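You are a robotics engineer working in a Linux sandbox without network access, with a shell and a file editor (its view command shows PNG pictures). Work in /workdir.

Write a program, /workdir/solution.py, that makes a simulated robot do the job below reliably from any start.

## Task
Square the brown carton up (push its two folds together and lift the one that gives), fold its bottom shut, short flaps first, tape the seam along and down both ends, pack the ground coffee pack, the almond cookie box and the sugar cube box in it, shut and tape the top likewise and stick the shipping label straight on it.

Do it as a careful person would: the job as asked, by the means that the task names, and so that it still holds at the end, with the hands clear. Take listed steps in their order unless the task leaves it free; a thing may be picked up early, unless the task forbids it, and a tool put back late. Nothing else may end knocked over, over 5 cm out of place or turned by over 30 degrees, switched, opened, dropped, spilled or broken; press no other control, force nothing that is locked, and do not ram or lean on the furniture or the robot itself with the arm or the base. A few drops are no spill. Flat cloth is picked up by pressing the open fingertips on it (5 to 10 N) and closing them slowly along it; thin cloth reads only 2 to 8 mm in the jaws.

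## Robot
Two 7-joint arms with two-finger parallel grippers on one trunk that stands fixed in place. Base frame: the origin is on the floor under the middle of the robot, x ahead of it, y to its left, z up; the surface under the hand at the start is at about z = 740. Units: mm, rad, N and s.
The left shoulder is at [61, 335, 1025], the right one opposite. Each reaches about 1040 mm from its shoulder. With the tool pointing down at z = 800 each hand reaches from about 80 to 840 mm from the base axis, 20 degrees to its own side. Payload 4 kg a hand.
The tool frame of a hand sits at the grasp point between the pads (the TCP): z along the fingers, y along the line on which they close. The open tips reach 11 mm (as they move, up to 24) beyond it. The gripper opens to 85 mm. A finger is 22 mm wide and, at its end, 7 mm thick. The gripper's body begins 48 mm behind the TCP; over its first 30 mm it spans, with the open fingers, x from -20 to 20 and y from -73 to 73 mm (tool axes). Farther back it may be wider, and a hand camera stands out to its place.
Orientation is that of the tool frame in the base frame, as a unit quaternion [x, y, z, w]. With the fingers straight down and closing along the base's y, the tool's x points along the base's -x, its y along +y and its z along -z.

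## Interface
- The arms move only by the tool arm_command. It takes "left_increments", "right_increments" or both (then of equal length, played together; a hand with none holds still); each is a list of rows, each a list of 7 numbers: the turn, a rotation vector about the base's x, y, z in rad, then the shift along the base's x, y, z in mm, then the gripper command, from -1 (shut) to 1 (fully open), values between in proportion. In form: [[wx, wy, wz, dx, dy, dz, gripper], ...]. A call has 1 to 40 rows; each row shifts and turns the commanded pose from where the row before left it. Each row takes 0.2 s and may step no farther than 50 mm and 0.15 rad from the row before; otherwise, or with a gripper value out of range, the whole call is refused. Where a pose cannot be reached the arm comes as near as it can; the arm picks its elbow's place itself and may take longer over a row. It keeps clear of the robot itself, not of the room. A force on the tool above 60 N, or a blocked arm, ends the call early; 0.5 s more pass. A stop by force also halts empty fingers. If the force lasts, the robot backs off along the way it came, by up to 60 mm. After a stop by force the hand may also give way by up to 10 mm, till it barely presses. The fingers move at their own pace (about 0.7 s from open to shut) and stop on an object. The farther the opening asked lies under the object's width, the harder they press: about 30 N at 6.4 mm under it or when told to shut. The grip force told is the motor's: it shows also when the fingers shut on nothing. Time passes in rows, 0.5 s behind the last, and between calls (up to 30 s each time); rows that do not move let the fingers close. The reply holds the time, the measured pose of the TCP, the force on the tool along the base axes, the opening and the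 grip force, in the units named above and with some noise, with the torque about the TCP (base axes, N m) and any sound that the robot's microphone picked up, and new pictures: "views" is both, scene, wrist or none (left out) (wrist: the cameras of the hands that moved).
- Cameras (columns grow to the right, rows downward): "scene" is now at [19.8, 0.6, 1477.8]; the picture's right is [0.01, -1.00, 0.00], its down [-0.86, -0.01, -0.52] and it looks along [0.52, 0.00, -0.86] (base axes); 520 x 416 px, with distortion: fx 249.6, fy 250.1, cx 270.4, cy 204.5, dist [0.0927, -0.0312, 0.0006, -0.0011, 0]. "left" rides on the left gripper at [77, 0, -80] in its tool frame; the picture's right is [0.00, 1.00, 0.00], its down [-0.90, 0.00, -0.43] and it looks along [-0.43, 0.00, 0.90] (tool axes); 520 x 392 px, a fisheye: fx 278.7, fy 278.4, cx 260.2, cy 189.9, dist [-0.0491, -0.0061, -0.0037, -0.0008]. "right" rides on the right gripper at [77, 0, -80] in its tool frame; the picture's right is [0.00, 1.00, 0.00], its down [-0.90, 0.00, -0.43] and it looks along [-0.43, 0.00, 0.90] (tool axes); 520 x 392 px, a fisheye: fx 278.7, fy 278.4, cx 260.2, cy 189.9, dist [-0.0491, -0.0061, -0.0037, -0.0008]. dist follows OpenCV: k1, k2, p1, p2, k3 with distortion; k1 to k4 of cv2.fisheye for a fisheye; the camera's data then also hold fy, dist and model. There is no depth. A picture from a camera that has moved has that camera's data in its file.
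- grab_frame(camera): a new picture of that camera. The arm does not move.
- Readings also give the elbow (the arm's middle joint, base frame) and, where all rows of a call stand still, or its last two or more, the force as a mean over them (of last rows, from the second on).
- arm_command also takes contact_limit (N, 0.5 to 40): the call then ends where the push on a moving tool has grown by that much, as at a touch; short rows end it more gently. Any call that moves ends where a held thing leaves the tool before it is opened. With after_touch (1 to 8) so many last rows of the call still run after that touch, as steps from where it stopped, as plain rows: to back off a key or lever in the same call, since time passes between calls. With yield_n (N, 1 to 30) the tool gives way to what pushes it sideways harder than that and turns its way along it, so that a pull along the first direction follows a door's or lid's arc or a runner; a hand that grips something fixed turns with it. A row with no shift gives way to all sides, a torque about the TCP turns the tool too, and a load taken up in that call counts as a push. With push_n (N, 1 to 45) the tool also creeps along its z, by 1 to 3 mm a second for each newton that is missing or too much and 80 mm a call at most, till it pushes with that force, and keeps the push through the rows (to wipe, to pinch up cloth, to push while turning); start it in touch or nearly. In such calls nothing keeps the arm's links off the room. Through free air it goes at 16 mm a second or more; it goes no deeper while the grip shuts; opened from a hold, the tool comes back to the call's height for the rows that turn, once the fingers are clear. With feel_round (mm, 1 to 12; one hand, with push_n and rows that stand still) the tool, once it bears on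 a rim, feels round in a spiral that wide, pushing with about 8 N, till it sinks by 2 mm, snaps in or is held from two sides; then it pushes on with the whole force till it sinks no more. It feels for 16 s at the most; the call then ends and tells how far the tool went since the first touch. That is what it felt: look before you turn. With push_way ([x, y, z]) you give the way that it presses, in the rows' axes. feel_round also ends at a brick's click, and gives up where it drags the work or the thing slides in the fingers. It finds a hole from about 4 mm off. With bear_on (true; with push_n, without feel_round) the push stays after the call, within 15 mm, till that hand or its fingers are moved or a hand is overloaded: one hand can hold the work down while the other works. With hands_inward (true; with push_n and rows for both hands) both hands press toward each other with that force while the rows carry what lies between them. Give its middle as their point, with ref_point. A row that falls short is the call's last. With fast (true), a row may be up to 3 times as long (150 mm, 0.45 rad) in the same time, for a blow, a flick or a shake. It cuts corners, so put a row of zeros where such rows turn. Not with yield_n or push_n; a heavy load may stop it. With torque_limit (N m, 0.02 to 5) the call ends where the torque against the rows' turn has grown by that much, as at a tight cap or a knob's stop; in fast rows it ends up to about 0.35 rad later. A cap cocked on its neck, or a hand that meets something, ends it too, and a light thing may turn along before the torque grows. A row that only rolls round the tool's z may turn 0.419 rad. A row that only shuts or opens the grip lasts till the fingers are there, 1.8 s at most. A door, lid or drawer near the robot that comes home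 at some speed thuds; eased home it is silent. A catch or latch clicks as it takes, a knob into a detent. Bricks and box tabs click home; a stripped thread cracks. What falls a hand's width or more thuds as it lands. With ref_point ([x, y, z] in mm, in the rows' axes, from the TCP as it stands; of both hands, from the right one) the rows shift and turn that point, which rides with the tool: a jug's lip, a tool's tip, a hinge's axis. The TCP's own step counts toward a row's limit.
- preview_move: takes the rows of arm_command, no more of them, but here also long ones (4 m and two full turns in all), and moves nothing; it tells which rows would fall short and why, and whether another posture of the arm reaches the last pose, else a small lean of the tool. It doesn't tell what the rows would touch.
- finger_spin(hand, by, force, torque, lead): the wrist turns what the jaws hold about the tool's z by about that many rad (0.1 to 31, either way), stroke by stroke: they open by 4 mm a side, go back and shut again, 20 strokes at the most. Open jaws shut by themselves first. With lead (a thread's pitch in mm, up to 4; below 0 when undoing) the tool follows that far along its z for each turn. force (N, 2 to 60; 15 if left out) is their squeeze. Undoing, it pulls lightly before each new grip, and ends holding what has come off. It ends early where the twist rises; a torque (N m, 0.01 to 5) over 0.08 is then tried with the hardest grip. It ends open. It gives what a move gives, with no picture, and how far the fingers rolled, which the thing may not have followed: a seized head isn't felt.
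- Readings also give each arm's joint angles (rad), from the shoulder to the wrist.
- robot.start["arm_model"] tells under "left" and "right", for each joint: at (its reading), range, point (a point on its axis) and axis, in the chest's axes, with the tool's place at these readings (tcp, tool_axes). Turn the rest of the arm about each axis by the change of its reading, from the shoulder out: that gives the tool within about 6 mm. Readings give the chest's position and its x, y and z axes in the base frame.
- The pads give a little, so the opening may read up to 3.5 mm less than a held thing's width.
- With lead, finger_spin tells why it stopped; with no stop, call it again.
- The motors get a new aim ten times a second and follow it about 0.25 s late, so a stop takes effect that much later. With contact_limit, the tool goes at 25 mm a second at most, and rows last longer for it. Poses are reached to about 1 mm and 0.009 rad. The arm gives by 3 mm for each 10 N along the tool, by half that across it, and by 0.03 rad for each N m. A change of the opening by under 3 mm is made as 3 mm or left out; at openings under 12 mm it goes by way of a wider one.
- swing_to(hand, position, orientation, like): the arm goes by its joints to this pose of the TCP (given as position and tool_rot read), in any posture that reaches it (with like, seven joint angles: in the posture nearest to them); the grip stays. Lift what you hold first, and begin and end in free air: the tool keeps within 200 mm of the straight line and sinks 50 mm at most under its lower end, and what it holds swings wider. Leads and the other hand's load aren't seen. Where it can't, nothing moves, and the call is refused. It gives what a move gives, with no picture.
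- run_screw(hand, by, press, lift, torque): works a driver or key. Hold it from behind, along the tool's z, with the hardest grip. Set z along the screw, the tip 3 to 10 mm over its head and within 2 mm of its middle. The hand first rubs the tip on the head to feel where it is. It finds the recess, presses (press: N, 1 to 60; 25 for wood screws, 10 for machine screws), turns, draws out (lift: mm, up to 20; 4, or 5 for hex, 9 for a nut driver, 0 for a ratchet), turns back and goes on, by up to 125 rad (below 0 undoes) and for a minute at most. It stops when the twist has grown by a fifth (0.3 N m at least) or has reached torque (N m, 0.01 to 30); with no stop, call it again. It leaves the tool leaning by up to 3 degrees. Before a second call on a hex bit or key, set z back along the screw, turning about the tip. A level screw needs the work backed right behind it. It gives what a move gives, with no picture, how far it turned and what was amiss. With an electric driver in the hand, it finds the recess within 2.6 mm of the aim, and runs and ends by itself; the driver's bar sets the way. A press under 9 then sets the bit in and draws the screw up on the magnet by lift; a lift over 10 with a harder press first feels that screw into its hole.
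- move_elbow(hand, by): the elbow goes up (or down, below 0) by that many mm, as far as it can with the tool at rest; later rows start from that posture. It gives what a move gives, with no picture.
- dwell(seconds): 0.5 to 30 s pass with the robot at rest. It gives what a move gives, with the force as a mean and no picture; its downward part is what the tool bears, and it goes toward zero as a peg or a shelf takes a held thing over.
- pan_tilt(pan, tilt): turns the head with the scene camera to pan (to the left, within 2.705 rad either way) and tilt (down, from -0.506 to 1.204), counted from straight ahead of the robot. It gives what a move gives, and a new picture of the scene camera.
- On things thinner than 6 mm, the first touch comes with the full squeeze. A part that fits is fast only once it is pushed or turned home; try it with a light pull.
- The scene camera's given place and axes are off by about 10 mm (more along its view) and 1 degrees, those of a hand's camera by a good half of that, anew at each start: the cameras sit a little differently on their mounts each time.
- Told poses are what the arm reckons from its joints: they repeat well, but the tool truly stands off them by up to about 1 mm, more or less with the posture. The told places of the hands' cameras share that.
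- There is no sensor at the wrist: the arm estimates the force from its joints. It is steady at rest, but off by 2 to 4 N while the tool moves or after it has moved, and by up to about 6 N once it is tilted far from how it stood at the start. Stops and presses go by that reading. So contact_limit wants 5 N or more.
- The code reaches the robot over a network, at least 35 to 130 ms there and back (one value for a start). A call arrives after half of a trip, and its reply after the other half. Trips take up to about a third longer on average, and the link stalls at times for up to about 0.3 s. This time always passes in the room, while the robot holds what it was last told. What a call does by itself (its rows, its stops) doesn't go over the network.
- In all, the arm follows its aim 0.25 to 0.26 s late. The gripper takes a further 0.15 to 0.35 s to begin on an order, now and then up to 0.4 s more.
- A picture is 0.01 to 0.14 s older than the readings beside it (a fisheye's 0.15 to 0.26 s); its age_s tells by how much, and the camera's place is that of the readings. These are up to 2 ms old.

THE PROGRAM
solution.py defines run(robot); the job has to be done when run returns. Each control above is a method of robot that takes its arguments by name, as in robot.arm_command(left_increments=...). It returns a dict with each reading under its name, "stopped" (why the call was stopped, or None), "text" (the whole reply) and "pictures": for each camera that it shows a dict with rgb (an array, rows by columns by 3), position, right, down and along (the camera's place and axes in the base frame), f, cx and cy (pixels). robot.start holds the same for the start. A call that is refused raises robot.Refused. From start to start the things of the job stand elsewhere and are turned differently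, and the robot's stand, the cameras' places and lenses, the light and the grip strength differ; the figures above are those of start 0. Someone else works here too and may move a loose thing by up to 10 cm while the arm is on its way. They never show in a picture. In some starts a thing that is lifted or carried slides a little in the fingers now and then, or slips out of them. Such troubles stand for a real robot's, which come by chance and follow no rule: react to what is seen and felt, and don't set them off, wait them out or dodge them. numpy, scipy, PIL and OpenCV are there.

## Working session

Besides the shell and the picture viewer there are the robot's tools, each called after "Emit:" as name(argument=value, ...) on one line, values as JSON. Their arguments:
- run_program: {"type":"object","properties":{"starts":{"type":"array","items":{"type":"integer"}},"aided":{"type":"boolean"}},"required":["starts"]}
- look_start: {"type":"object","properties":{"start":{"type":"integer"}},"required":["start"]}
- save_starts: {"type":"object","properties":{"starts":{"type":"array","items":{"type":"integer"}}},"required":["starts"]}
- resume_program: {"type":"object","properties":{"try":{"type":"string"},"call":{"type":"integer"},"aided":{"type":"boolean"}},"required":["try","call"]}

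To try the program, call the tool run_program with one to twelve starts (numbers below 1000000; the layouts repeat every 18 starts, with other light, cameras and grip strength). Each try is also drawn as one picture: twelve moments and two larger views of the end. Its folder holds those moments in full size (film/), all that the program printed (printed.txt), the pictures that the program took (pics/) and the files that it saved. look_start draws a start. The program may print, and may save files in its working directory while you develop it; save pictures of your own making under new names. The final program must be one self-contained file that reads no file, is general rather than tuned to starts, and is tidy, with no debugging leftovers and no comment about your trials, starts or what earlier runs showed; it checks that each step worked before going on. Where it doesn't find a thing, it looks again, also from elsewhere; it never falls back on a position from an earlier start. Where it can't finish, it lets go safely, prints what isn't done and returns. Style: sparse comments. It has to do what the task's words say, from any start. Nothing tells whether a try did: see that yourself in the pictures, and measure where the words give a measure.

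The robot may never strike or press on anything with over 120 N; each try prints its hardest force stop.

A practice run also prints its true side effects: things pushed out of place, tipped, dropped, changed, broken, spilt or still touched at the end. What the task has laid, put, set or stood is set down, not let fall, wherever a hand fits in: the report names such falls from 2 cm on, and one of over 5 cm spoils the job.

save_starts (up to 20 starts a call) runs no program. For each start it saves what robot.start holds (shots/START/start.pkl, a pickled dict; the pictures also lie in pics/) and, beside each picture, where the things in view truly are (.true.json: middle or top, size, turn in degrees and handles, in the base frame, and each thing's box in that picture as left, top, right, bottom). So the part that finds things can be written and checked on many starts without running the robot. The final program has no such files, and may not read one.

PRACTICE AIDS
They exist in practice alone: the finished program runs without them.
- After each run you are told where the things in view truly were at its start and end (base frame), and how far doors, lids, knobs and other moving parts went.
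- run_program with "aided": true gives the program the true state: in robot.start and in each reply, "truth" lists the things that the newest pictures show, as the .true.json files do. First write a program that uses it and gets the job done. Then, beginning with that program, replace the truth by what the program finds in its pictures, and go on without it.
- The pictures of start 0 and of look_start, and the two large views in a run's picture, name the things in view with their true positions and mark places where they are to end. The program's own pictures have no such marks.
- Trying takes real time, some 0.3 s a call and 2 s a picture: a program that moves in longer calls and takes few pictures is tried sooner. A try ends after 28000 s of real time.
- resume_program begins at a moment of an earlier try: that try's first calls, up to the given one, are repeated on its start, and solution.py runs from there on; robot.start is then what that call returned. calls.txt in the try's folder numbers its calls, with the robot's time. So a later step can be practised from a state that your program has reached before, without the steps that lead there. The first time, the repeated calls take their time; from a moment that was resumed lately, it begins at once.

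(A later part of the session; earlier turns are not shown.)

Emit:
run_program(starts=[0,1,2,3,4,5,6,9], aided=true)

```text
start 0: the program ran to its end; ended at 47 s after 28 calls; force stops 0; side effects: none; picture: runs/045_start0/film.png
truly, at the start (base frame, mm): brown carton middle [360.0, -152.0, 742.0], turned -106.0 degrees; ground coffee pack middle [356.0, 32.0, 760.0], turned 5.0 degrees; brown carton inside top [317.0, -140.0, 813.0], turned -106.0 degrees; almond cookie box middle [275.0, 252.0, 759.0], turned -153.0 degrees; sugar cube box middle [463.0, 172.0, 755.0], turned 114.0 degrees; shipping label middle [531.0, 30.0, 815.0], turned -93.0 degrees; brown carton front top flap middle [442.0, -177.0, 742.0], turned to 0.0 degrees (shut 90.0, open 0.0); brown carton left top flap middle [447.0, -147.0, 748.0], turned to 0.0 degrees (shut 90.0, open 0.0); brown carton back top flap middle [403.0, -311.0, 751.0], turned to 0.0 degrees (shut 90.0, open 0.0); carton leaflet middle [785.0, -183.0, 873.0], turned -91.0 degrees; red tape gun middle [456.0, -470.0, 769.0], turned 5.0 degrees; brown carton left wall middle [368.0, -124.0, 748.0], turned to 2.0 degrees (shut 90.0, open 0.0); brown carton back wall middle [320.0, -287.0, 751.0], turned to 178.0 degrees (shut 90.0, open 0.0); label feeder middle [561.0, 29.0, 777.0], turned -93.0 degrees; brown carton left bottom flap middle [289.0, -100.0, 748.0], turned to 0.0 degrees (shut 90.0, open 0.0); brown carton front bottom flap middle [277.0, -128.0, 742.0], turned to 0.0 degrees (shut 90.0, open 0.0)
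truly, at the end (base frame, mm): brown carton middle [360.0, -152.0, 742.0], turned -106.0 degrees; ground coffee pack middle [356.0, 32.0, 760.0], turned 5.0 degrees; brown carton inside top [317.0, -140.0, 813.0], turned -106.0 degrees; almond cookie box middle [275.0, 252.0, 759.0], turned -153.0 degrees; sugar cube box middle [463.0, 172.0, 755.0], turned 114.0 degrees; shipping label middle [531.0, 30.0, 815.0], turned -93.0 degrees; red tape gun middle [377.0, -517.0, 769.0], turned -10.0 degrees; brown carton right wall middle [312.0, -316.0, 744.0], turned to 2.0 degrees (shut 90.0, open 0.0); brown carton right bottom flap middle [233.0, -292.0, 744.0], turned to -0.0 degrees (shut 90.0, open 0.0); brown carton right top flap middle [391.0, -339.0, 744.0], turned to -0.0 degrees (shut 90.0, open 0.0); brown carton back wall middle [320.0, -287.0, 751.0], turned to 178.0 degrees (shut 90.0, open 0.0); brown carton back bottom flap middle [237.0, -262.0, 751.0], turned to 0.0 degrees (shut 90.0, open 0.0); brown carton back top flap middle [403.0, -311.0, 751.0], turned to 0.0 degrees (shut 90.0, open 0.0); red napkin middle [553.0, 371.0, 748.0], its own corners [[522.0, 498.0, 741.0], [591.0, 316.0, 754.0], [569.0, 418.0, 755.0], [680.0, 365.0, 749.0]], 36% lying open; brown carton front bottom flap middle [277.0, -128.0, 742.0], turned to 0.0 degrees (shut 90.0, open 0.0); brown carton front top flap middle [442.0, -177.0, 742.0], turned to 0.0 degrees (shut 90.0, open 0.0)
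truly, parts that move: brown carton front top flap turns from 90 (shut) to 0 (open) degrees: 0 at the start, 0 to 0 on the way, 0 at the end; brown carton left top flap turns from 90 (shut) to 0 (open) degrees: 0 at the start, 0 to 0 on the way, 0 at the end; brown carton back top flap turns from 90 (shut) to 0 (open) degrees: 0 at the start, 0 to 0 on the way, 0 at the end; brown carton left wall turns from 90 (shut) to 0 (open) degrees: 2 at the start, 2 to 2 on the way, 2 at the end; brown carton back wall turns from 90 (shut) to 0 (open) degrees: 178 at the start, 178 to 178 on the way, 178 at the end; brown carton left bottom flap turns from 90 (shut) to 0 (open) degrees: 0 at the start, 0 to 0 on the way, 0 at the end; brown carton front bottom flap turns from 90 (shut) to 0 (open) degrees: 0 at the start, 0 to 0 on the way, 0 at the end; brown carton back bottom flap turns from 90 (shut) to 0 (open) degrees: 0 at the start, 0 to 0 on the way, 0 at the end

start 1: the program ran to its end; ended at 98 s after 49 calls; force stops 0; side effects: none; picture: runs/045_start1/film.png
truly, at the start (base frame, mm): brown carton middle [518.0, -214.0, 742.0], turned -31.0 degrees; ground coffee pack middle [307.0, -26.0, 760.0], turned -1.0 degrees; brown carton inside top [495.0, -252.0, 813.0], turned -31.0 degrees; almond cookie box middle [290.0, 109.0, 759.0], turned -11.0 degrees; sugar cube box middle [431.0, 22.0, 755.0], turned -124.0 degrees; shipping label middle [582.0, 26.0, 815.0], turned -85.0 degrees; red tape gun middle [425.0, -581.0, 769.0], turned 6.0 degrees; label feeder middle [612.0, 29.0, 777.0], turned -85.0 degrees; brown carton back bottom flap middle [593.0, -361.0, 751.0], turned to 0.0 degrees (shut 90.0, open 0.0); brown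 carton front bottom flap middle [473.0, -288.0, 742.0], turned to 0.0 degrees (shut 90.0, open 0.0); brown carton back wall middle [638.0, -287.0, 751.0], turned to 178.0 degrees (shut 90.0, open 0.0); brown carton left bottom flap middle [450.0, -269.0, 748.0], turned to 0.0 degrees (shut 90.0, open 0.0); brown carton left top flap middle [535.0, -128.0, 748.0], turned to 0.0 degrees (shut 90.0, open 0.0); red napkin middle [602.0, 271.0, 748.0], its own corners [[572.0, 398.0, 741.0], [641.0, 216.0, 754.0], [619.0, 318.0, 755.0], [730.0, 265.0, 749.0]], 36% lying open; brown carton front top flap middle [563.0, -141.0, 742.0], turned to 0.0 degrees (shut 90.0, open 0.0); brown carton left wall middle [492.0, -199.0, 748.0], turned to 2.0 degrees (shut 90.0, open 0.0)
truly, at the end (base frame, mm): brown carton middle [529.0, -193.0, 742.0], turned -36.0 degrees; ground coffee pack middle [307.0, -26.0, 760.0], turned -1.0 degrees; brown carton inside top [502.0, -229.0, 814.0], turned -36.0 degrees; almond cookie box middle [290.0, 109.0, 759.0], turned -11.0 degrees; sugar cube box middle [431.0, 22.0, 755.0], turned -124.0 degrees; shipping label middle [582.0, 26.0, 815.0], turned -85.0 degrees; red tape gun middle [529.0, -345.0, 792.0], turned -140.0 degrees; red napkin middle [602.0, 271.0, 748.0], its own corners [[572.0, 398.0, 741.0], [641.0, 216.0, 754.0], [619.0, 318.0, 755.0], [730.0, 265.0, 749.0]], 36% lying open; brown carton back bottom flap middle [591.0, -345.0, 750.0], turned to 0.7 degrees (shut 90.0, open 0.0); brown carton front bottom flap middle [478.0, -263.0, 742.0], turned to 0.2 degrees (shut 90.0, open 0.0); brown carton left bottom flap middle [456.0, -242.0, 748.0], turned to 0.2 degrees (shut 90.0, open 0.0); brown carton back wall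 middle [642.0, -275.0, 751.0], turned to 178.0 degrees (shut 90.0, open 0.0)
truly, parts that move: brown carton back bottom flap turns from 90 (shut) to 0 (open) degrees: 0 at the start, 0 to 0.7 on the way, 0.7 at the end; brown carton front bottom flap turns from 90 (shut) to 0 (open) degrees: 0 at the start, 0 to 0.2 on the way, 0.2 at the end; brown carton back wall turns from 90 (shut) to 0 (open) degrees: 178 at the start, 178 to 178 on the way, 178 at the end; brown carton left bottom flap turns from 90 (shut) to 0 (open) degrees: 0 at the start, 0 to 0.2 on the way, 0.2 at the end; brown carton left top flap turns from 90 (shut) to 0 (open) degrees: 0 at the start, 0 to 0 on the way, 0 at the end; brown carton front top flap turns from 90 (shut) to 0 (open) degrees: 0 at the start, 0 to 0 on the way, 0 at the end; brown carton left wall turns from 90 (shut) to 0 (open) degrees: 2 at the start, 2 to 2 on the way, 2 at the end; brown carton right bottom flap turns from 90 (shut) to 0 (open) degrees: -0 at the start, -0 to -0 on the way, -0 at the end

start 2: the program ran to its end; ended at 49 s after 24 calls; force stops 0; side effects: gp gun is still touched; picture: runs/045_start2/film.png
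truly, at the start (base frame, mm): brown carton middle [356.0, -51.0, 742.0], turned -92.0 degrees; ground coffee pack middle [312.0, 165.0, 760.0], turned 90.0 degrees; brown carton inside top [311.0, -50.0, 813.0], turned -92.0 degrees; almond cookie box middle [316.0, 297.0, 759.0], turned -21.0 degrees; sugar cube box middle [431.0, 173.0, 755.0], turned -70.0 degrees; shipping label middle [552.0, 194.0, 815.0], turned -81.0 degrees; carton leaflet middle [702.0, -136.0, 873.0], turned -93.0 degrees; red napkin middle [552.0, 421.0, 748.0], its own corners [[522.0, 548.0, 741.0], [591.0, 366.0, 754.0], [569.0, 468.0, 755.0], [680.0, 415.0, 749.0]], 36% lying open; brown carton back top flap middle [437.0, -194.0, 751.0], turned to 0.0 degrees (shut 90.0, open 0.0); brown carton front top flap middle [442.0, -54.0, 742.0], turned to 0.0 degrees (shut 90.0, open 0.0); brown carton left top flap middle [439.0, -24.0, 748.0], turned to 0.0 degrees (shut 90.0, open 0.0); label feeder middle [582.0, 199.0, 777.0], turned -81.0 degrees; brown carton back wall middle [351.0, -191.0, 751.0], turned to 178.0 degrees (shut 90.0, open 0.0); brown carton left wall middle [357.0, -21.0, 748.0], turned to 2.0 degrees (shut 90.0, open 0.0); red tape gun middle [378.0, -360.0, 769.0], turned 0.0 degrees; brown carton back bottom flap middle [265.0, -188.0, 751.0], turned to 0.0 degrees (shut 90.0, open 0.0)
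truly, at the end (base frame, mm): brown carton middle [356.0, -51.0, 742.0], turned -92.0 degrees; ground coffee pack middle [312.0, 165.0, 760.0], turned 90.0 degrees; brown carton inside top [311.0, -50.0, 813.0], turned -92.0 degrees; almond cookie box middle [316.0, 297.0, 759.0], turned -21.0 degrees; sugar cube box middle [431.0, 173.0, 755.0], turned -70.0 degrees; shipping label middle [552.0, 194.0, 815.0], turned -81.0 degrees; red napkin middle [552.0, 421.0, 748.0], its own corners [[522.0, 548.0, 741.0], [591.0, 366.0, 754.0], [569.0, 468.0, 755.0], [680.0, 415.0, 749.0]], 36% lying open; label feeder middle [582.0, 199.0, 777.0], turned -81.0 degrees; red tape gun middle [215.0, -370.0, 789.0], turned 26.0 degrees; brown carton right top flap middle [432.0, -224.0, 744.0], turned to -0.0 degrees (shut 90.0, open 0.0); brown carton right wall middle [350.0, -221.0, 744.0], turned to 2.0 degrees (shut 90.0, open 0.0); brown carton back top flap middle [437.0, -194.0, 751.0], turned to 0.0 degrees (shut 90.0, open 0.0); brown carton back wall middle [351.0, -191.0, 751.0], turned to 178.0 degrees (shut 90.0, open 0.0)
truly, parts that move: brown carton back top flap turns from 90 (shut) to 0 (open) degrees: 0 at the start, 0 to 0 on the way, 0 at the end; brown carton front top flap turns from 90 (shut) to 0 (open) degrees: 0 at the start, 0 to 0 on the way, 0 at the end; brown carton left top flap turns from 90 (shut) to 0 (open) degrees: 0 at the start, 0 to 0 on the way, 0 at the end; brown carton back wall turns from 90 (shut) to 0 (open) degrees: 178 at the start, 178 to 178 on the way, 178 at the end; brown carton left wall turns from 90 (shut) to 0 (open) degrees: 2 at the start, 2 to 2 on the way, 2 at the end; brown carton back bottom flap turns from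 90 (shut) to 0 (open) degrees: 0 at the start, 0 to 0 on the way, 0 at the end; brown carton front bottom flap turns from 90 (shut) to 0 (open) degrees: 0 at the start, 0 to 0 on the way, 0 at the end; brown carton left bottom flap turns from 90 (shut) to 0 (open) degrees: 0 at the start, 0 to 0 on the way, 0 at the end

start 3: the program ran to its end; ended at 50 s after 28 calls; force stops 0; side effects: none; picture: runs/045_start3/film.png
truly, at the start (base frame, mm): brown carton middle [433.0, -181.0, 742.0], turned -92.0 degrees; ground coffee pack middle [281.0, -91.0, 760.0], turned -88.0 degrees; brown carton inside top [389.0, -179.0, 813.0], turned -92.0 degrees; almond cookie box middle [325.0, 45.0, 759.0], turned 88.0 degrees; sugar cube box middle [475.0, -22.0, 755.0], turned 176.0 degrees; shipping label middle [567.0, 22.0, 815.0], turned -91.0 degrees; brown carton back wall middle [429.0, -321.0, 751.0], turned to 178.0 degrees (shut 90.0, open 0.0); brown carton back bottom flap middle [343.0, -318.0, 751.0], turned to 0.0 degrees (shut 90.0, open 0.0); brown carton back top flap middle [516.0, -323.0, 751.0], turned to 0.0 degrees (shut 90.0, open 0.0); label feeder middle [597.0, 22.0, 777.0], turned -91.0 degrees; brown carton left bottom flap middle [352.0, -148.0, 748.0], turned to 0.0 degrees (shut 90.0, open 0.0); brown carton left wall middle [434.0, -151.0, 748.0], turned to 2.0 degrees (shut 90.0, open 0.0); red tape gun middle [419.0, -553.0, 769.0], turned 1.0 degrees; brown carton front bottom flap middle [347.0, -178.0, 742.0], turned to 0.0 degrees (shut 90.0, open 0.0); brown carton front top flap middle [520.0, -183.0, 742.0], turned to 0.0 degrees (shut 90.0, open 0.0); brown carton left top flap middle [516.0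, -153.0, 748.0], turned to 0.0 degrees (shut 90.0, open 0.0)
truly, at the end (base frame, mm): brown carton middle [433.0, -181.0, 742.0], turned -92.0 degrees; ground coffee pack middle [281.0, -91.0, 760.0], turned -88.0 degrees; brown carton inside top [389.0, -179.0, 813.0], turned -92.0 degrees; almond cookie box middle [325.0, 45.0, 759.0], turned 88.0 degrees; sugar cube box middle [475.0, -22.0, 755.0], turned 176.0 degrees; shipping label middle [567.0, 22.0, 815.0], turned -91.0 degrees; red tape gun middle [255.0, -600.0, 769.0], turned -37.0 degrees; brown carton right bottom flap middle [346.0, -348.0, 744.0], turned to -0.0 degrees (shut 90.0, open 0.0); brown carton back bottom flap middle [343.0, -318.0, 751.0], turned to 0.0 degrees (shut 90.0, open 0.0); red napkin middle [602.0, 271.0, 748.0], its own corners [[572.0, 398.0, 741.0], [641.0, 216.0, 754.0], [619.0, 318.0, 755.0], [730.0, 265.0, 749.0]], 36% lying open; brown carton right wall middle [429.0, -351.0, 744.0], turned to 2.0 degrees (shut 90.0, open 0.0); brown carton back wall middle [429.0, -321.0, 751.0], turned to 178.0 degrees (shut 90.0, open 0.0)
truly, parts that move: brown carton back wall turns from 90 (shut) to 0 (open) degrees: 178 at the start, 178 to 178 on the way, 178 at the end; brown carton back bottom flap turns from 90 (shut) to 0 (open) degrees: 0 at the start, 0 to 0 on the way, 0 at the end; brown carton back top flap turns from 90 (shut) to 0 (open) degrees: 0 at the start, 0 to 0 on the way, 0 at the end; brown carton left bottom flap turns from 90 (shut) to 0 (open) degrees: 0 at the start, 0 to 0 on the way, 0 at the end; brown carton left wall turns from 90 (shut) to 0 (open) degrees: 2 at the start, 2 to 2 on the way, 2 at the end; brown carton front bottom flap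 turns from 90 (shut) to 0 (open) degrees: 0 at the start, 0 to 0 on the way, 0 at the end; brown carton front top flap turns from 90 (shut) to 0 (open) degrees: 0 at the start, 0 to 0 on the way, 0 at the end; brown carton left top flap turns from 90 (shut) to 0 (open) degrees: 0 at the start, 0 to 0 on the way, 0 at the end

start 4: the program ran to its end; ended at 32 s after 18 calls; force stops 0; side effects: none; picture: runs/045_start4/film.png
truly, at the start (base frame, mm): brown carton middle [401.0, -117.0, 742.0], turned -80.0 degrees; ground coffee pack middle [268.0, 71.0, 760.0], turned 168.0 degrees; brown carton inside top [357.0, -125.0, 813.0], turned -80.0 degrees; almond cookie box middle [273.0, 234.0, 759.0], turned 123.0 degrees; sugar cube box middle [446.0, 121.0, 755.0], turned -172.0 degrees; shipping label middle [545.0, 132.0, 815.0], turned -78.0 degrees; label feeder middle [575.0, 138.0, 777.0], turned -78.0 degrees; red napkin middle [553.0, 371.0, 748.0], its own corners [[522.0, 498.0, 741.0], [591.0, 316.0, 754.0], [569.0, 418.0, 755.0], [680.0, 365.0, 749.0]], 36% lying open; brown carton back wall middle [426.0, -255.0, 751.0], turned to 178.0 degrees (shut 90.0, open 0.0); brown carton left wall middle [396.0, -87.0, 748.0], turned to 2.0 degrees (shut 90.0, open 0.0); brown carton left top flap middle [477.0, -73.0, 748.0], turned to 0.0 degrees (shut 90.0, open 0.0); brown carton back top flap middle [511.0, -239.0, 751.0], turned to 0.0 degrees (shut 90.0, open 0.0); brown carton front top flap middle [486.0, -102.0, 742.0], turned to 0.0 degrees (shut 90.0, open 0.0); brown carton left bottom flap middle [315.0, -102.0, 748.0], turned to 0.0 degrees (shut 90.0, open 0.0); brown carton back bottom flap middle [341.0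, -270.0, 751.0], turned to 0.0 degrees (shut 90.0, open 0.0); brown carton front bottom flap middle [316.0, -132.0, 742.0], turned to 0.0 degrees (shut 90.0, open 0.0)
truly, at the end (base frame, mm): brown carton middle [399.0, -113.0, 744.0], turned -79.0 degrees; ground coffee pack middle [268.0, 71.0, 760.0], turned 168.0 degrees; brown carton inside top [356.0, -123.0, 816.0], turned -79.0 degrees; almond cookie box middle [273.0, 234.0, 759.0], turned 123.0 degrees; sugar cube box middle [446.0, 121.0, 755.0], turned -172.0 degrees; shipping label middle [545.0, 132.0, 815.0], turned -78.0 degrees; red tape gun middle [447.0, -357.0, 792.0], turned -38.0 degrees; red napkin middle [553.0, 371.0, 748.0], its own corners [[522.0, 498.0, 741.0], [591.0, 316.0, 754.0], [569.0, 418.0, 755.0], [680.0, 365.0, 749.0]], 36% lying open; brown carton back wall middle [425.0, -250.0, 749.0], turned to 178.0 degrees (shut 90.0, open 0.0); label feeder middle [575.0, 138.0, 777.0], turned -78.0 degrees; brown carton right top flap middle [512.0, -265.0, 743.0], turned to 0.4 degrees (shut 90.0, open 0.0); brown carton back bottom flap middle [340.0, -266.0, 749.0], turned to 0.5 degrees (shut 90.0, open 0.0); brown carton back top flap middle [510.0, -234.0, 749.0], turned to 0.0 degrees (shut 90.0, open 0.0)
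truly, parts that move: brown carton back wall turns from 90 (shut) to 0 (open) degrees: 178 at the start, 178 to 178 on the way, 178 at the end; brown carton left wall turns from 90 (shut) to 0 (open) degrees: 2 at the start, 2 to 2 on the way, 2 at the end; brown carton left top flap turns from 90 (shut) to 0 (open) degrees: 0 at the start, 0 to 0 on the way, 0 at the end; brown carton back top flap turns from 90 (shut) to 0 (open) degrees: 0 at the start, 0 to 0 on the way, 0 at the end; brown carton front top flap turns from 90 (shut) to 0 (open) degrees: 0 at the start, 0 to 0 on the way, 0 at the end; brown carton left bottom flap turns from 90 (shut) to 0 (open) degrees: 0 at the start, 0 to 0 on the way, 0 at the end; brown carton back bottom flap turns from 90 (shut) to 0 (open) degrees: 0 at the start, 0 to 0.5 on the way, 0.5 at the end; brown carton front bottom flap turns from 90 (shut) to 0 (open) degrees: 0 at the start, 0 to 0 on the way, 0 at the end

start 5: the program ran to its end; ended at 40 s after 25 calls; force stops 0; side effects: none; picture: runs/045_start5/film.png
truly, at the start (base frame, mm): brown carton middle [567.0, -167.0, 742.0], turned -59.0 degrees; ground coffee pack middle [494.0, 28.0, 760.0], turned 9.0 degrees; brown carton inside top [529.0, -190.0, 813.0], turned -59.0 degrees; almond cookie box middle [498.0, 162.0, 759.0], turned 93.0 degrees; sugar cube box middle [614.0, 103.0, 755.0], turned -106.0 degrees; shipping label middle [706.0, 77.0, 815.0], turned -94.0 degrees; brown carton back bottom flap middle [566.0, -331.0, 751.0], turned to 0.0 degrees (shut 90.0, open 0.0); brown carton front bottom flap middle [494.0, -212.0, 742.0], turned to 0.0 degrees (shut 90.0, open 0.0); brown carton back wall middle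 [640.0, -286.0, 751.0], turned to 178.0 degrees (shut 90.0, open 0.0); brown carton left bottom flap middle [481.0, -184.0, 748.0], turned to 0.0 degrees (shut 90.0, open 0.0); brown carton left wall middle [552.0, -141.0, 748.0], turned to 2.0 degrees (shut 90.0, open 0.0); brown carton back top flap middle [714.0, -241.0, 751.0], turned to 0.0 degrees (shut 90.0, open 0.0); brown carton front top flap middle [641.0, -122.0, 742.0], turned to 0.0 degrees (shut 90.0, open 0.0); brown carton left top flap middle [622.0, -98.0, 748.0], turned to 0.0 degrees (shut 90.0, open 0.0); red tape gun middle [603.0, -508.0, 769.0], turned -4.0 degrees; label feeder middle [736.0, 75.0, 777.0], turned -94.0 degrees
truly, at the end (base frame, mm): brown carton middle [567.0, -166.0, 742.0], turned -58.0 degrees; ground coffee pack middle [494.0, 28.0, 760.0], turned 9.0 degrees; brown carton inside top [529.0, -189.0, 813.0], turned -58.0 degrees; almond cookie box middle [498.0, 162.0, 759.0], turned 93.0 degrees; sugar cube box middle [614.0, 103.0, 755.0], turned -106.0 degrees; shipping label middle [706.0, 77.0, 815.0], turned -94.0 degrees; red tape gun middle [451.0, -342.0, 767.0], turned 26.0 degrees; brown carton front bottom flap middle [494.0, -211.0, 742.0], turned to 0.5 degrees (shut 90.0, open 0.0); brown carton back bottom flap middle [567.0, -330.0, 750.0], turned to 0.6 degrees (shut 90.0, open 0.0); brown carton left bottom flap middle [481.0, -183.0, 748.0], turned to -0.0 degrees (shut 90.0, open 0.0); brown carton back wall middle [640.0, -285.0, 751.0], turned to 178.0 degrees (shut 90.0, open 0.0); brown carton left wall middle [551.0, -140.0, 748.0], turned to 2.0 degrees (shut 90.0, open 0.0); red napkin middle [753.0, 321.0, 748.0], its own corners [[722.0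, 448.0, 741.0], [791.0, 266.0, 754.0], [769.0, 368.0, 755.0], [880.0, 315.0, 749.0]], 36% lying open; brown carton left top flap middle [622.0, -97.0, 748.0], turned to 0.1 degrees (shut 90.0, open 0.0); brown carton front top flap middle [641.0, -121.0, 742.0], turned to 0.1 degrees (shut 90.0, open 0.0); brown carton back top flap middle [714.0, -240.0, 750.0], turned to 0.1 degrees (shut 90.0, open 0.0)
truly, parts that move: brown carton back bottom flap turns from 90 (shut) to 0 (open) degrees: 0 at the start, 0 to 0.6 on the way, 0.6 at the end; brown carton front bottom flap turns from 90 (shut) to 0 (open) degrees: 0 at the start, 0 to 0.5 on the way, 0.5 at the end; brown carton back wall turns from 90 (shut) to 0 (open) degrees: 178 at the start, 178 to 178 on the way, 178 at the end; brown carton left bottom flap turns from 90 (shut) to 0 (open) degrees: 0 at the start, 0 to 0 on the way, -0 at the end; brown carton left wall turns from 90 (shut) to 0 (open) degrees: 2 at the start, 2 to 2 on the way, 2 at the end; brown carton back top flap turns from 90 (shut) to 0 (open) degrees: 0 at the start, 0 to 0.1 on the way, 0.1 at the end; brown carton front top flap turns from 90 (shut) to 0 (open) degrees: 0 at the start, 0 to 0.1 on the way, 0.1 at the end; brown carton left top flap turns from 90 (shut) to 0 (open) degrees: 0 at the start, 0 to 0.1 on the way, 0.1 at the end

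start 6: the program ran to its end; ended at 53 s after 28 calls; force stops 0; side effects: none; picture: runs/045_start6/film.png
truly, at the start (base frame, mm): brown carton middle [496.0, -160.0, 742.0], turned -92.0 degrees; ground coffee pack middle [489.0, 13.0, 760.0], turned 170.0 degrees; brown carton inside top [451.0, -159.0, 813.0], turned -92.0 degrees; almond cookie box middle [454.0, 139.0, 759.0], turned -95.0 degrees; sugar cube box middle [775.0, -126.0, 755.0], turned 72.0 degrees; shipping label middle [662.0, 91.0, 815.0], turned -123.0 degrees; brown carton back wall middle [491.0, -300.0, 751.0], turned to 178.0 degrees (shut 90.0, open 0.0); brown carton back bottom flap middle [405.0, -297.0, 751.0], turned to 0.0 degrees (shut 90.0, open 0.0); brown carton back top flap middle [577.0, -303.0, 751.0], turned to 0.0 degrees (shut 90.0, open 0.0); red tape gun middle [586.0, -496.0, 769.0], turned 10.0 degrees; brown carton front bottom flap middle [410.0, -157.0, 742.0], turned to 0.0 degrees (shut 90.0, open 0.0); brown carton left wall middle [497.0, -130.0, 748.0], turned to 2.0 degrees (shut 90.0, open 0.0); brown carton front top flap middle [582.0, -163.0, 742.0], turned to 0.0 degrees (shut 90.0, open 0.0); brown carton left bottom flap middle [414.0, -127.0, 748.0], turned to 0.0 degrees (shut 90.0, open 0.0); brown carton left top flap middle [579.0, -133.0, 748.0], turned to 0.0 degrees (shut 90.0, open 0.0); label feeder middle [687.0, 74.0, 777.0], turned -123.0 degrees
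truly, at the end (base frame, mm): brown carton middle [516.0, -105.0, 770.0], turned -99.0 degrees; ground coffee pack middle [489.0, 13.0, 760.0], turned 170.0 degrees; brown carton inside top [471.0, -108.0, 841.0], turned -99.0 degrees; almond cookie box middle [454.0, 139.0, 759.0], turned -95.0 degrees; sugar cube box middle [775.0, -126.0, 755.0], turned 72.0 degrees; shipping label middle [662.0, 91.0, 815.0], turned -123.0 degrees; brown carton back bottom flap middle [410.0, -230.0, 759.0], turned to 1.1 degrees (shut 90.0, open 0.0); red tape gun middle [440.0, -411.0, 767.0], turned -26.0 degrees; brown carton back wall middle [495.0, -243.0, 760.0], turned to 178.0 degrees (shut 90.0, open 0.0); brown carton front bottom flap middle [431.0, -92.0, 771.0], turned to 0.3 degrees (shut 90.0, open 0.0); brown carton back top flap middle [580.0, -256.0, 759.0], turned to 0.0 degrees (shut 90.0, open 0.0); brown carton left bottom flap middle [439.0, -64.0, 781.0], turned to -0.7 degrees (shut 90.0, open 0.0); brown carton left wall middle [521.0, -76.0, 781.0], turned to 2.0 degrees (shut 90.0, open 0.0); brown carton front top flap middle [602.0, -118.0, 770.0], turned to -0.2 degrees (shut 90.0, open 0.0); brown carton left top flap middle [602.0, -89.0, 780.0], turned to 0.3 degrees (shut 90.0, open 0.0); red napkin middle [752.0, 321.0, 748.0], its own corners [[722.0, 448.0, 741.0], [791.0, 267.0, 754.0], [769.0, 368.0, 755.0], [880.0, 315.0, 749.0]], 36% lying open
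truly, parts that move: brown carton back wall turns from 90 (shut) to 0 (open) degrees: 178 at the start, 178 to 178 on the way, 178 at the end; brown carton back bottom flap turns from 90 (shut) to 0 (open) degrees: 0 at the start, 0 to 1.1 on the way, 1.1 at the end; brown carton back top flap turns from 90 (shut) to 0 (open) degrees: 0 at the start, 0 to 0 on the way, 0 at the end; brown carton front bottom flap turns from 90 (shut) to 0 (open) degrees: 0 at the start, 0 to 0.3 on the way, 0.3 at the end; brown carton left wall turns from 90 (shut) to 0 (open) degrees: 2 at the start, 2 to 2 on the way, 2 at the end; brown carton front top flap turns from 90 (shut) to 0 (open) degrees: 0 at the start, -0.2 to 0 on the way, -0.2 at the end; brown carton left bottom flap turns from 90 (shut) to 0 (open) degrees: 0 at the start, -0.7 to 0 on the way, -0.7 at the end; brown carton left top flap turns from 90 (shut) to 0 (open) degrees: 0 at the start, 0 to 0.3 on the way, 0.3 at the end

start 9: the program ran to its end; ended at 128 s after 80 calls; force stops 0; side effects: none; picture: runs/045_start9/film.png
truly, at the start (base frame, mm): ground coffee pack middle [507.0, 143.0, 760.0], turned -14.0 degrees; brown carton inside top [646.0, -44.0, 813.0], turned -95.0 degrees; almond cookie box middle [483.0, 286.0, 759.0], turned -43.0 degrees; sugar cube box middle [645.0, 192.0, 755.0], turned 104.0 degrees; shipping label middle [757.0, 175.0, 815.0], turned -72.0 degrees; brown carton back bottom flap middle [592.0, -179.0, 751.0], turned to 0.0 degrees (shut 90.0, open 0.0); brown carton front bottom flap middle [604.0, -40.0, 742.0], turned to 0.0 degrees (shut 90.0, open 0.0); brown carton left bottom flap middle [611.0, -10.0, 748.0], turned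 to 0.0 degrees (shut 90.0, open 0.0); label feeder middle [785.0, 185.0, 777.0], turned -72.0 degrees; brown carton back wall middle [678.0, -187.0, 751.0], turned to 178.0 degrees (shut 90.0, open 0.0); brown carton left wall middle [693.0, -18.0, 748.0], turned to 2.0 degrees (shut 90.0, open 0.0); red napkin middle [753.0, 421.0, 748.0], its own corners [[722.0, 548.0, 741.0], [791.0, 366.0, 754.0], [769.0, 468.0, 755.0], [880.0, 415.0, 749.0]], 36% lying open
truly, at the end (base frame, mm): brown carton middle [678.0, -31.0, 745.0], turned -87.0 degrees; ground coffee pack middle [507.0, 143.0, 760.0], turned -14.0 degrees; brown carton inside top [634.0, -35.0, 817.0], turned -87.0 degrees; almond cookie box middle [483.0, 286.0, 759.0], turned -43.0 degrees; sugar cube box middle [645.0, 192.0, 755.0], turned 104.0 degrees; shipping label middle [757.0, 175.0, 815.0], turned -72.0 degrees; red tape gun middle [748.0, -255.0, 773.0], turned -42.0 degrees; brown carton back wall middle [685.0, -171.0, 749.0], turned to 178.0 degrees (shut 90.0, open 0.0); brown carton back top flap middle [771.0, -166.0, 749.0], turned to 0.4 degrees (shut 90.0, open 0.0); brown carton back bottom flap middle [599.0, -175.0, 749.0], turned to 0.0 degrees (shut 90.0, open 0.0); red napkin middle [753.0, 421.0, 748.0], its own corners [[722.0, 548.0, 741.0], [791.0, 366.0, 754.0], [769.0, 468.0, 755.0], [880.0, 415.0, 749.0]], 36% lying open; carton leaflet middle [969.0, -137.0, 873.0], turned -81.0 degrees
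truly, parts that move: brown carton back bottom flap turns from 90 (shut) to 0 (open) degrees: 0 at the start, 0 to 0 on the way, 0 at the end; brown carton front bottom flap turns from 90 (shut) to 0 (open) degrees: 0 at the start, 0 to 0.1 on the way, 0.1 at the end; brown carton left bottom flap turns from 90 (shut) to 0 (open) degrees: 0 at the start, 0 to 0 on the way, 0 at the end; brown carton back wall turns from 90 (shut) to 0 (open) degrees: 178 at the start, 178 to 178 on the way, 178 at the end; brown carton left wall turns from 90 (shut) to 0 (open) degrees: 2 at the start, 2 to 2 on the way, 2 at the end; brown carton right wall turns from 90 (shut) to 0 (open) degrees: 2 at the start, 2 to 2 on the way, 2 at the end; brown carton right bottom flap turns from 90 (shut) to 0 (open) degrees: -0 at the start, -0 to 0.1 on the way, 0.1 at the end; brown carton right top flap turns from 90 (shut) to 0 (open) degrees: -0 at the start, -0 to -0 on the way, 0 at the end
```

```bash
cd /workdir; for s in 0 1 2 3 4 5 6 9; do echo "-- $s"; grep -E "^(GUN|DROP|cam|touch|width|HOME|FAILED)|STOP|REFUSED" runs/045_start$s/log.txt | cut -c1-150 | sed 's/\.0//g; s/|l [^|]*//' ; done
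```

```text
-- 0
DROP at 2 19
GUN fallen ([377, -517, 769], -10, 0, [[282, -518, 769]])
cam 1 -1 -1
cam -1 -1 -1
FAILED a pose is out of reach | run:2109 travel:578 travel:573 play:503
-- 1
DROP at 2 20
GUN fallen ([370, -598, 769], 9, 0, [[281, -630, 769]])
cam 1 0.44815522358984333 0.4848839462934408
cam -1 0.41362388353815804 0.29426117995195156
touch False
width 22
GUN hanging ([461, -583, 964], -174, 91, [[466, -600, 1057]])
GUN over ([611, -559, 945], 173, 91, [[614, -577, 1038]])
#32  t=66 |r 581,-580,1029 F-1,-1,-1 w22 STOP row 12 (right hand): touch
touch True
GUN touched ([611, -561, 894], -159, 91, [[614, -578, 987]])
GUN laid ([429, -579, 769], 6, 0, [[338, -606, 769]])
HOME [ 428.24 -579.18  740.  ] 6.194229697104305
DROP at 7 19
GUN fallen ([529, -345, 792], -140, 90, [[601, -284, 781]])
-- 2
DROP at 2 19
GUN fallen ([215, -370, 789], 26, 90, [[132, -412, 772]])
-- 3
DROP at 1 17
GUN fallen ([255, -600, 769], -37, 0, [[170, -557, 769]])
cam 1 -1 0.2692408159757709
cam -1 -1 0.23320820522933666
FAILED a pose is out of reach | run:2109 travel:578 travel:573 play:503
-- 4
DROP at 2 19
GUN fallen ([447, -357, 792], -38, 90, [[372, -298, 780]])
-- 5
DROP at 1 17
GUN fallen ([451, -342, 767], 26, 172, [[360, -366, 755]])
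cam 1 -1 0.31504243244361785
cam -1 -1 0.5
FAILED a pose is out of reach | run:2109 travel:578 travel:573 play:503
-- 6
DROP at 2 19
GUN fallen ([440, -411, 767], -26, 174, [[364, -354, 758]])
cam 1 -1 0.3148476388035114
cam -1 -1 0.5
FAILED a pose is out of reach | run:2109 travel:578 travel:573 play:503
-- 9
DROP at 1 17
GUN fallen ([502, -533, 769], 39, 0, [[440, -605, 769]])
cam 1 0.5 0.5
cam -1 0.5 0.25004228394897154
touch False
width 22.1
GUN hanging ([559, -487, 961], -141, 99, [[582, -491, 1053]])
GUN over ([788, -413, 942], -178, 99, [[804, -430, 1034]])
#29  t=56 |r 777,-431,1033 F0,-1,-2 w22 STOP row 12 (right hand): touch
touch True
GUN touched ([789, -414, 894], -177, 99, [[804, -430, 986]])
#31  t=60 |r 611,-435,982 F-1,-1,1 w0 STOP row 14 (right hand): the held thing left the tool; the commanded pose is now the
GUN laid ([748, -255, 773], -42, 175, [[690, -180, 780]])
HOME [ 624.66 -418.28  740.  ] 1.6784457223593847
FAILED the tape gun isn't to be found | run:2078 fetch_gun:1733 refind:1479 peer:1473
```

```bash
cd /workdir; grep -E "^#[0-9]+ (pick|put_down|stow|fetch_gun|return_gun|tape_far_end|bear|tail|tape_near_end|take_label|aim_label|pack|label)[^ ]* .*left the tool" runs/0[234]*/log.txt | grep -v "^runs/045" | sed 's/the held thing.*//' | awk '{print $1,$2,$(NF-3),$(NF-2),$(NF-1),$NF}' | cut -c6-90 | awk '{k=$2; sub(/:.*/,"",k); c[k" "$5]++; ex[k" "$5]=ex[k" "$5]" "substr($1,1,index($1,"/")-1)} END{for(k in c) print c[k],k,substr(ex[k],1,150)}'; echo; echo fetches; grep -c "gun droop" runs/0[234]*/log.txt | grep -v ":0" | wc -l; grep -l "heard=.*thud" runs/0[1234]*/log.txt | grep -v 045 | tr '\n' ' '; for k in 4 5 7 9 10 11; do echo -n "stage $k: "; grep -l "^== $k " runs/0[234]*/log.txt | wc -l; done
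```

```text
1 tape_far_end (right  042_start9
1 fetch_gun (right  044_start223
1 tail (left  043_start201
1 pick (right  032_start8

fetches
54
runs/013_start22/log.txt runs/014_start22/log.txt runs/014_start40/log.txt runs/015_start22/log.txt runs/015_start40/log.txt runs/022_start9/log.txt runs/032_start10/log.txt runs/035_start55/log.txt runs/042_start9/log.txt stage 4: 48
stage 5: 36
stage 7: 34
stage 9: 31
stage 10: 25
stage 11: 22
```

```bash
cd /workdir; python3 pic.py 045_start5 "right:-2" "fallen" 045_start6 "right:-2" 045_start4 "fallen" 045_start1 "fallen:-1" 045_start9 "laid"; for s in 5 6; do cut -c1-60 runs/045_start$s/seen.jsonl | tail -6; done
```

```text
{"call": 13, "tag": "gun<fetch_gun", "cam": "right", "truth"
{"call": 18, "tag": "fallen", "cam": "scene", "truth": {"bro
{"call": 20, "tag": "", "cam": "right", "truth": {"brown car
{"call": 23, "tag": "peek failed", "cam": "scene", "truth": 
{"call": 24, "tag": "peek failed", "cam": "left", "truth": {
{"call": 25, "tag": "peek failed", "cam": "right", "truth": 
{"call": 16, "tag": "gun<fetch_gun", "cam": "right", "truth"
{"call": 21, "tag": "fallen", "cam": "scene", "truth": {"bro
{"call": 23, "tag": "", "cam": "right", "truth": {"brown car
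{"call": 26, "tag": "peek failed", "cam": "scene", "truth": 
{"call": 27, "tag": "peek failed", "cam": "left", "truth": {
{"call": 28, "tag": "peek failed", "cam": "right", "truth": 
```

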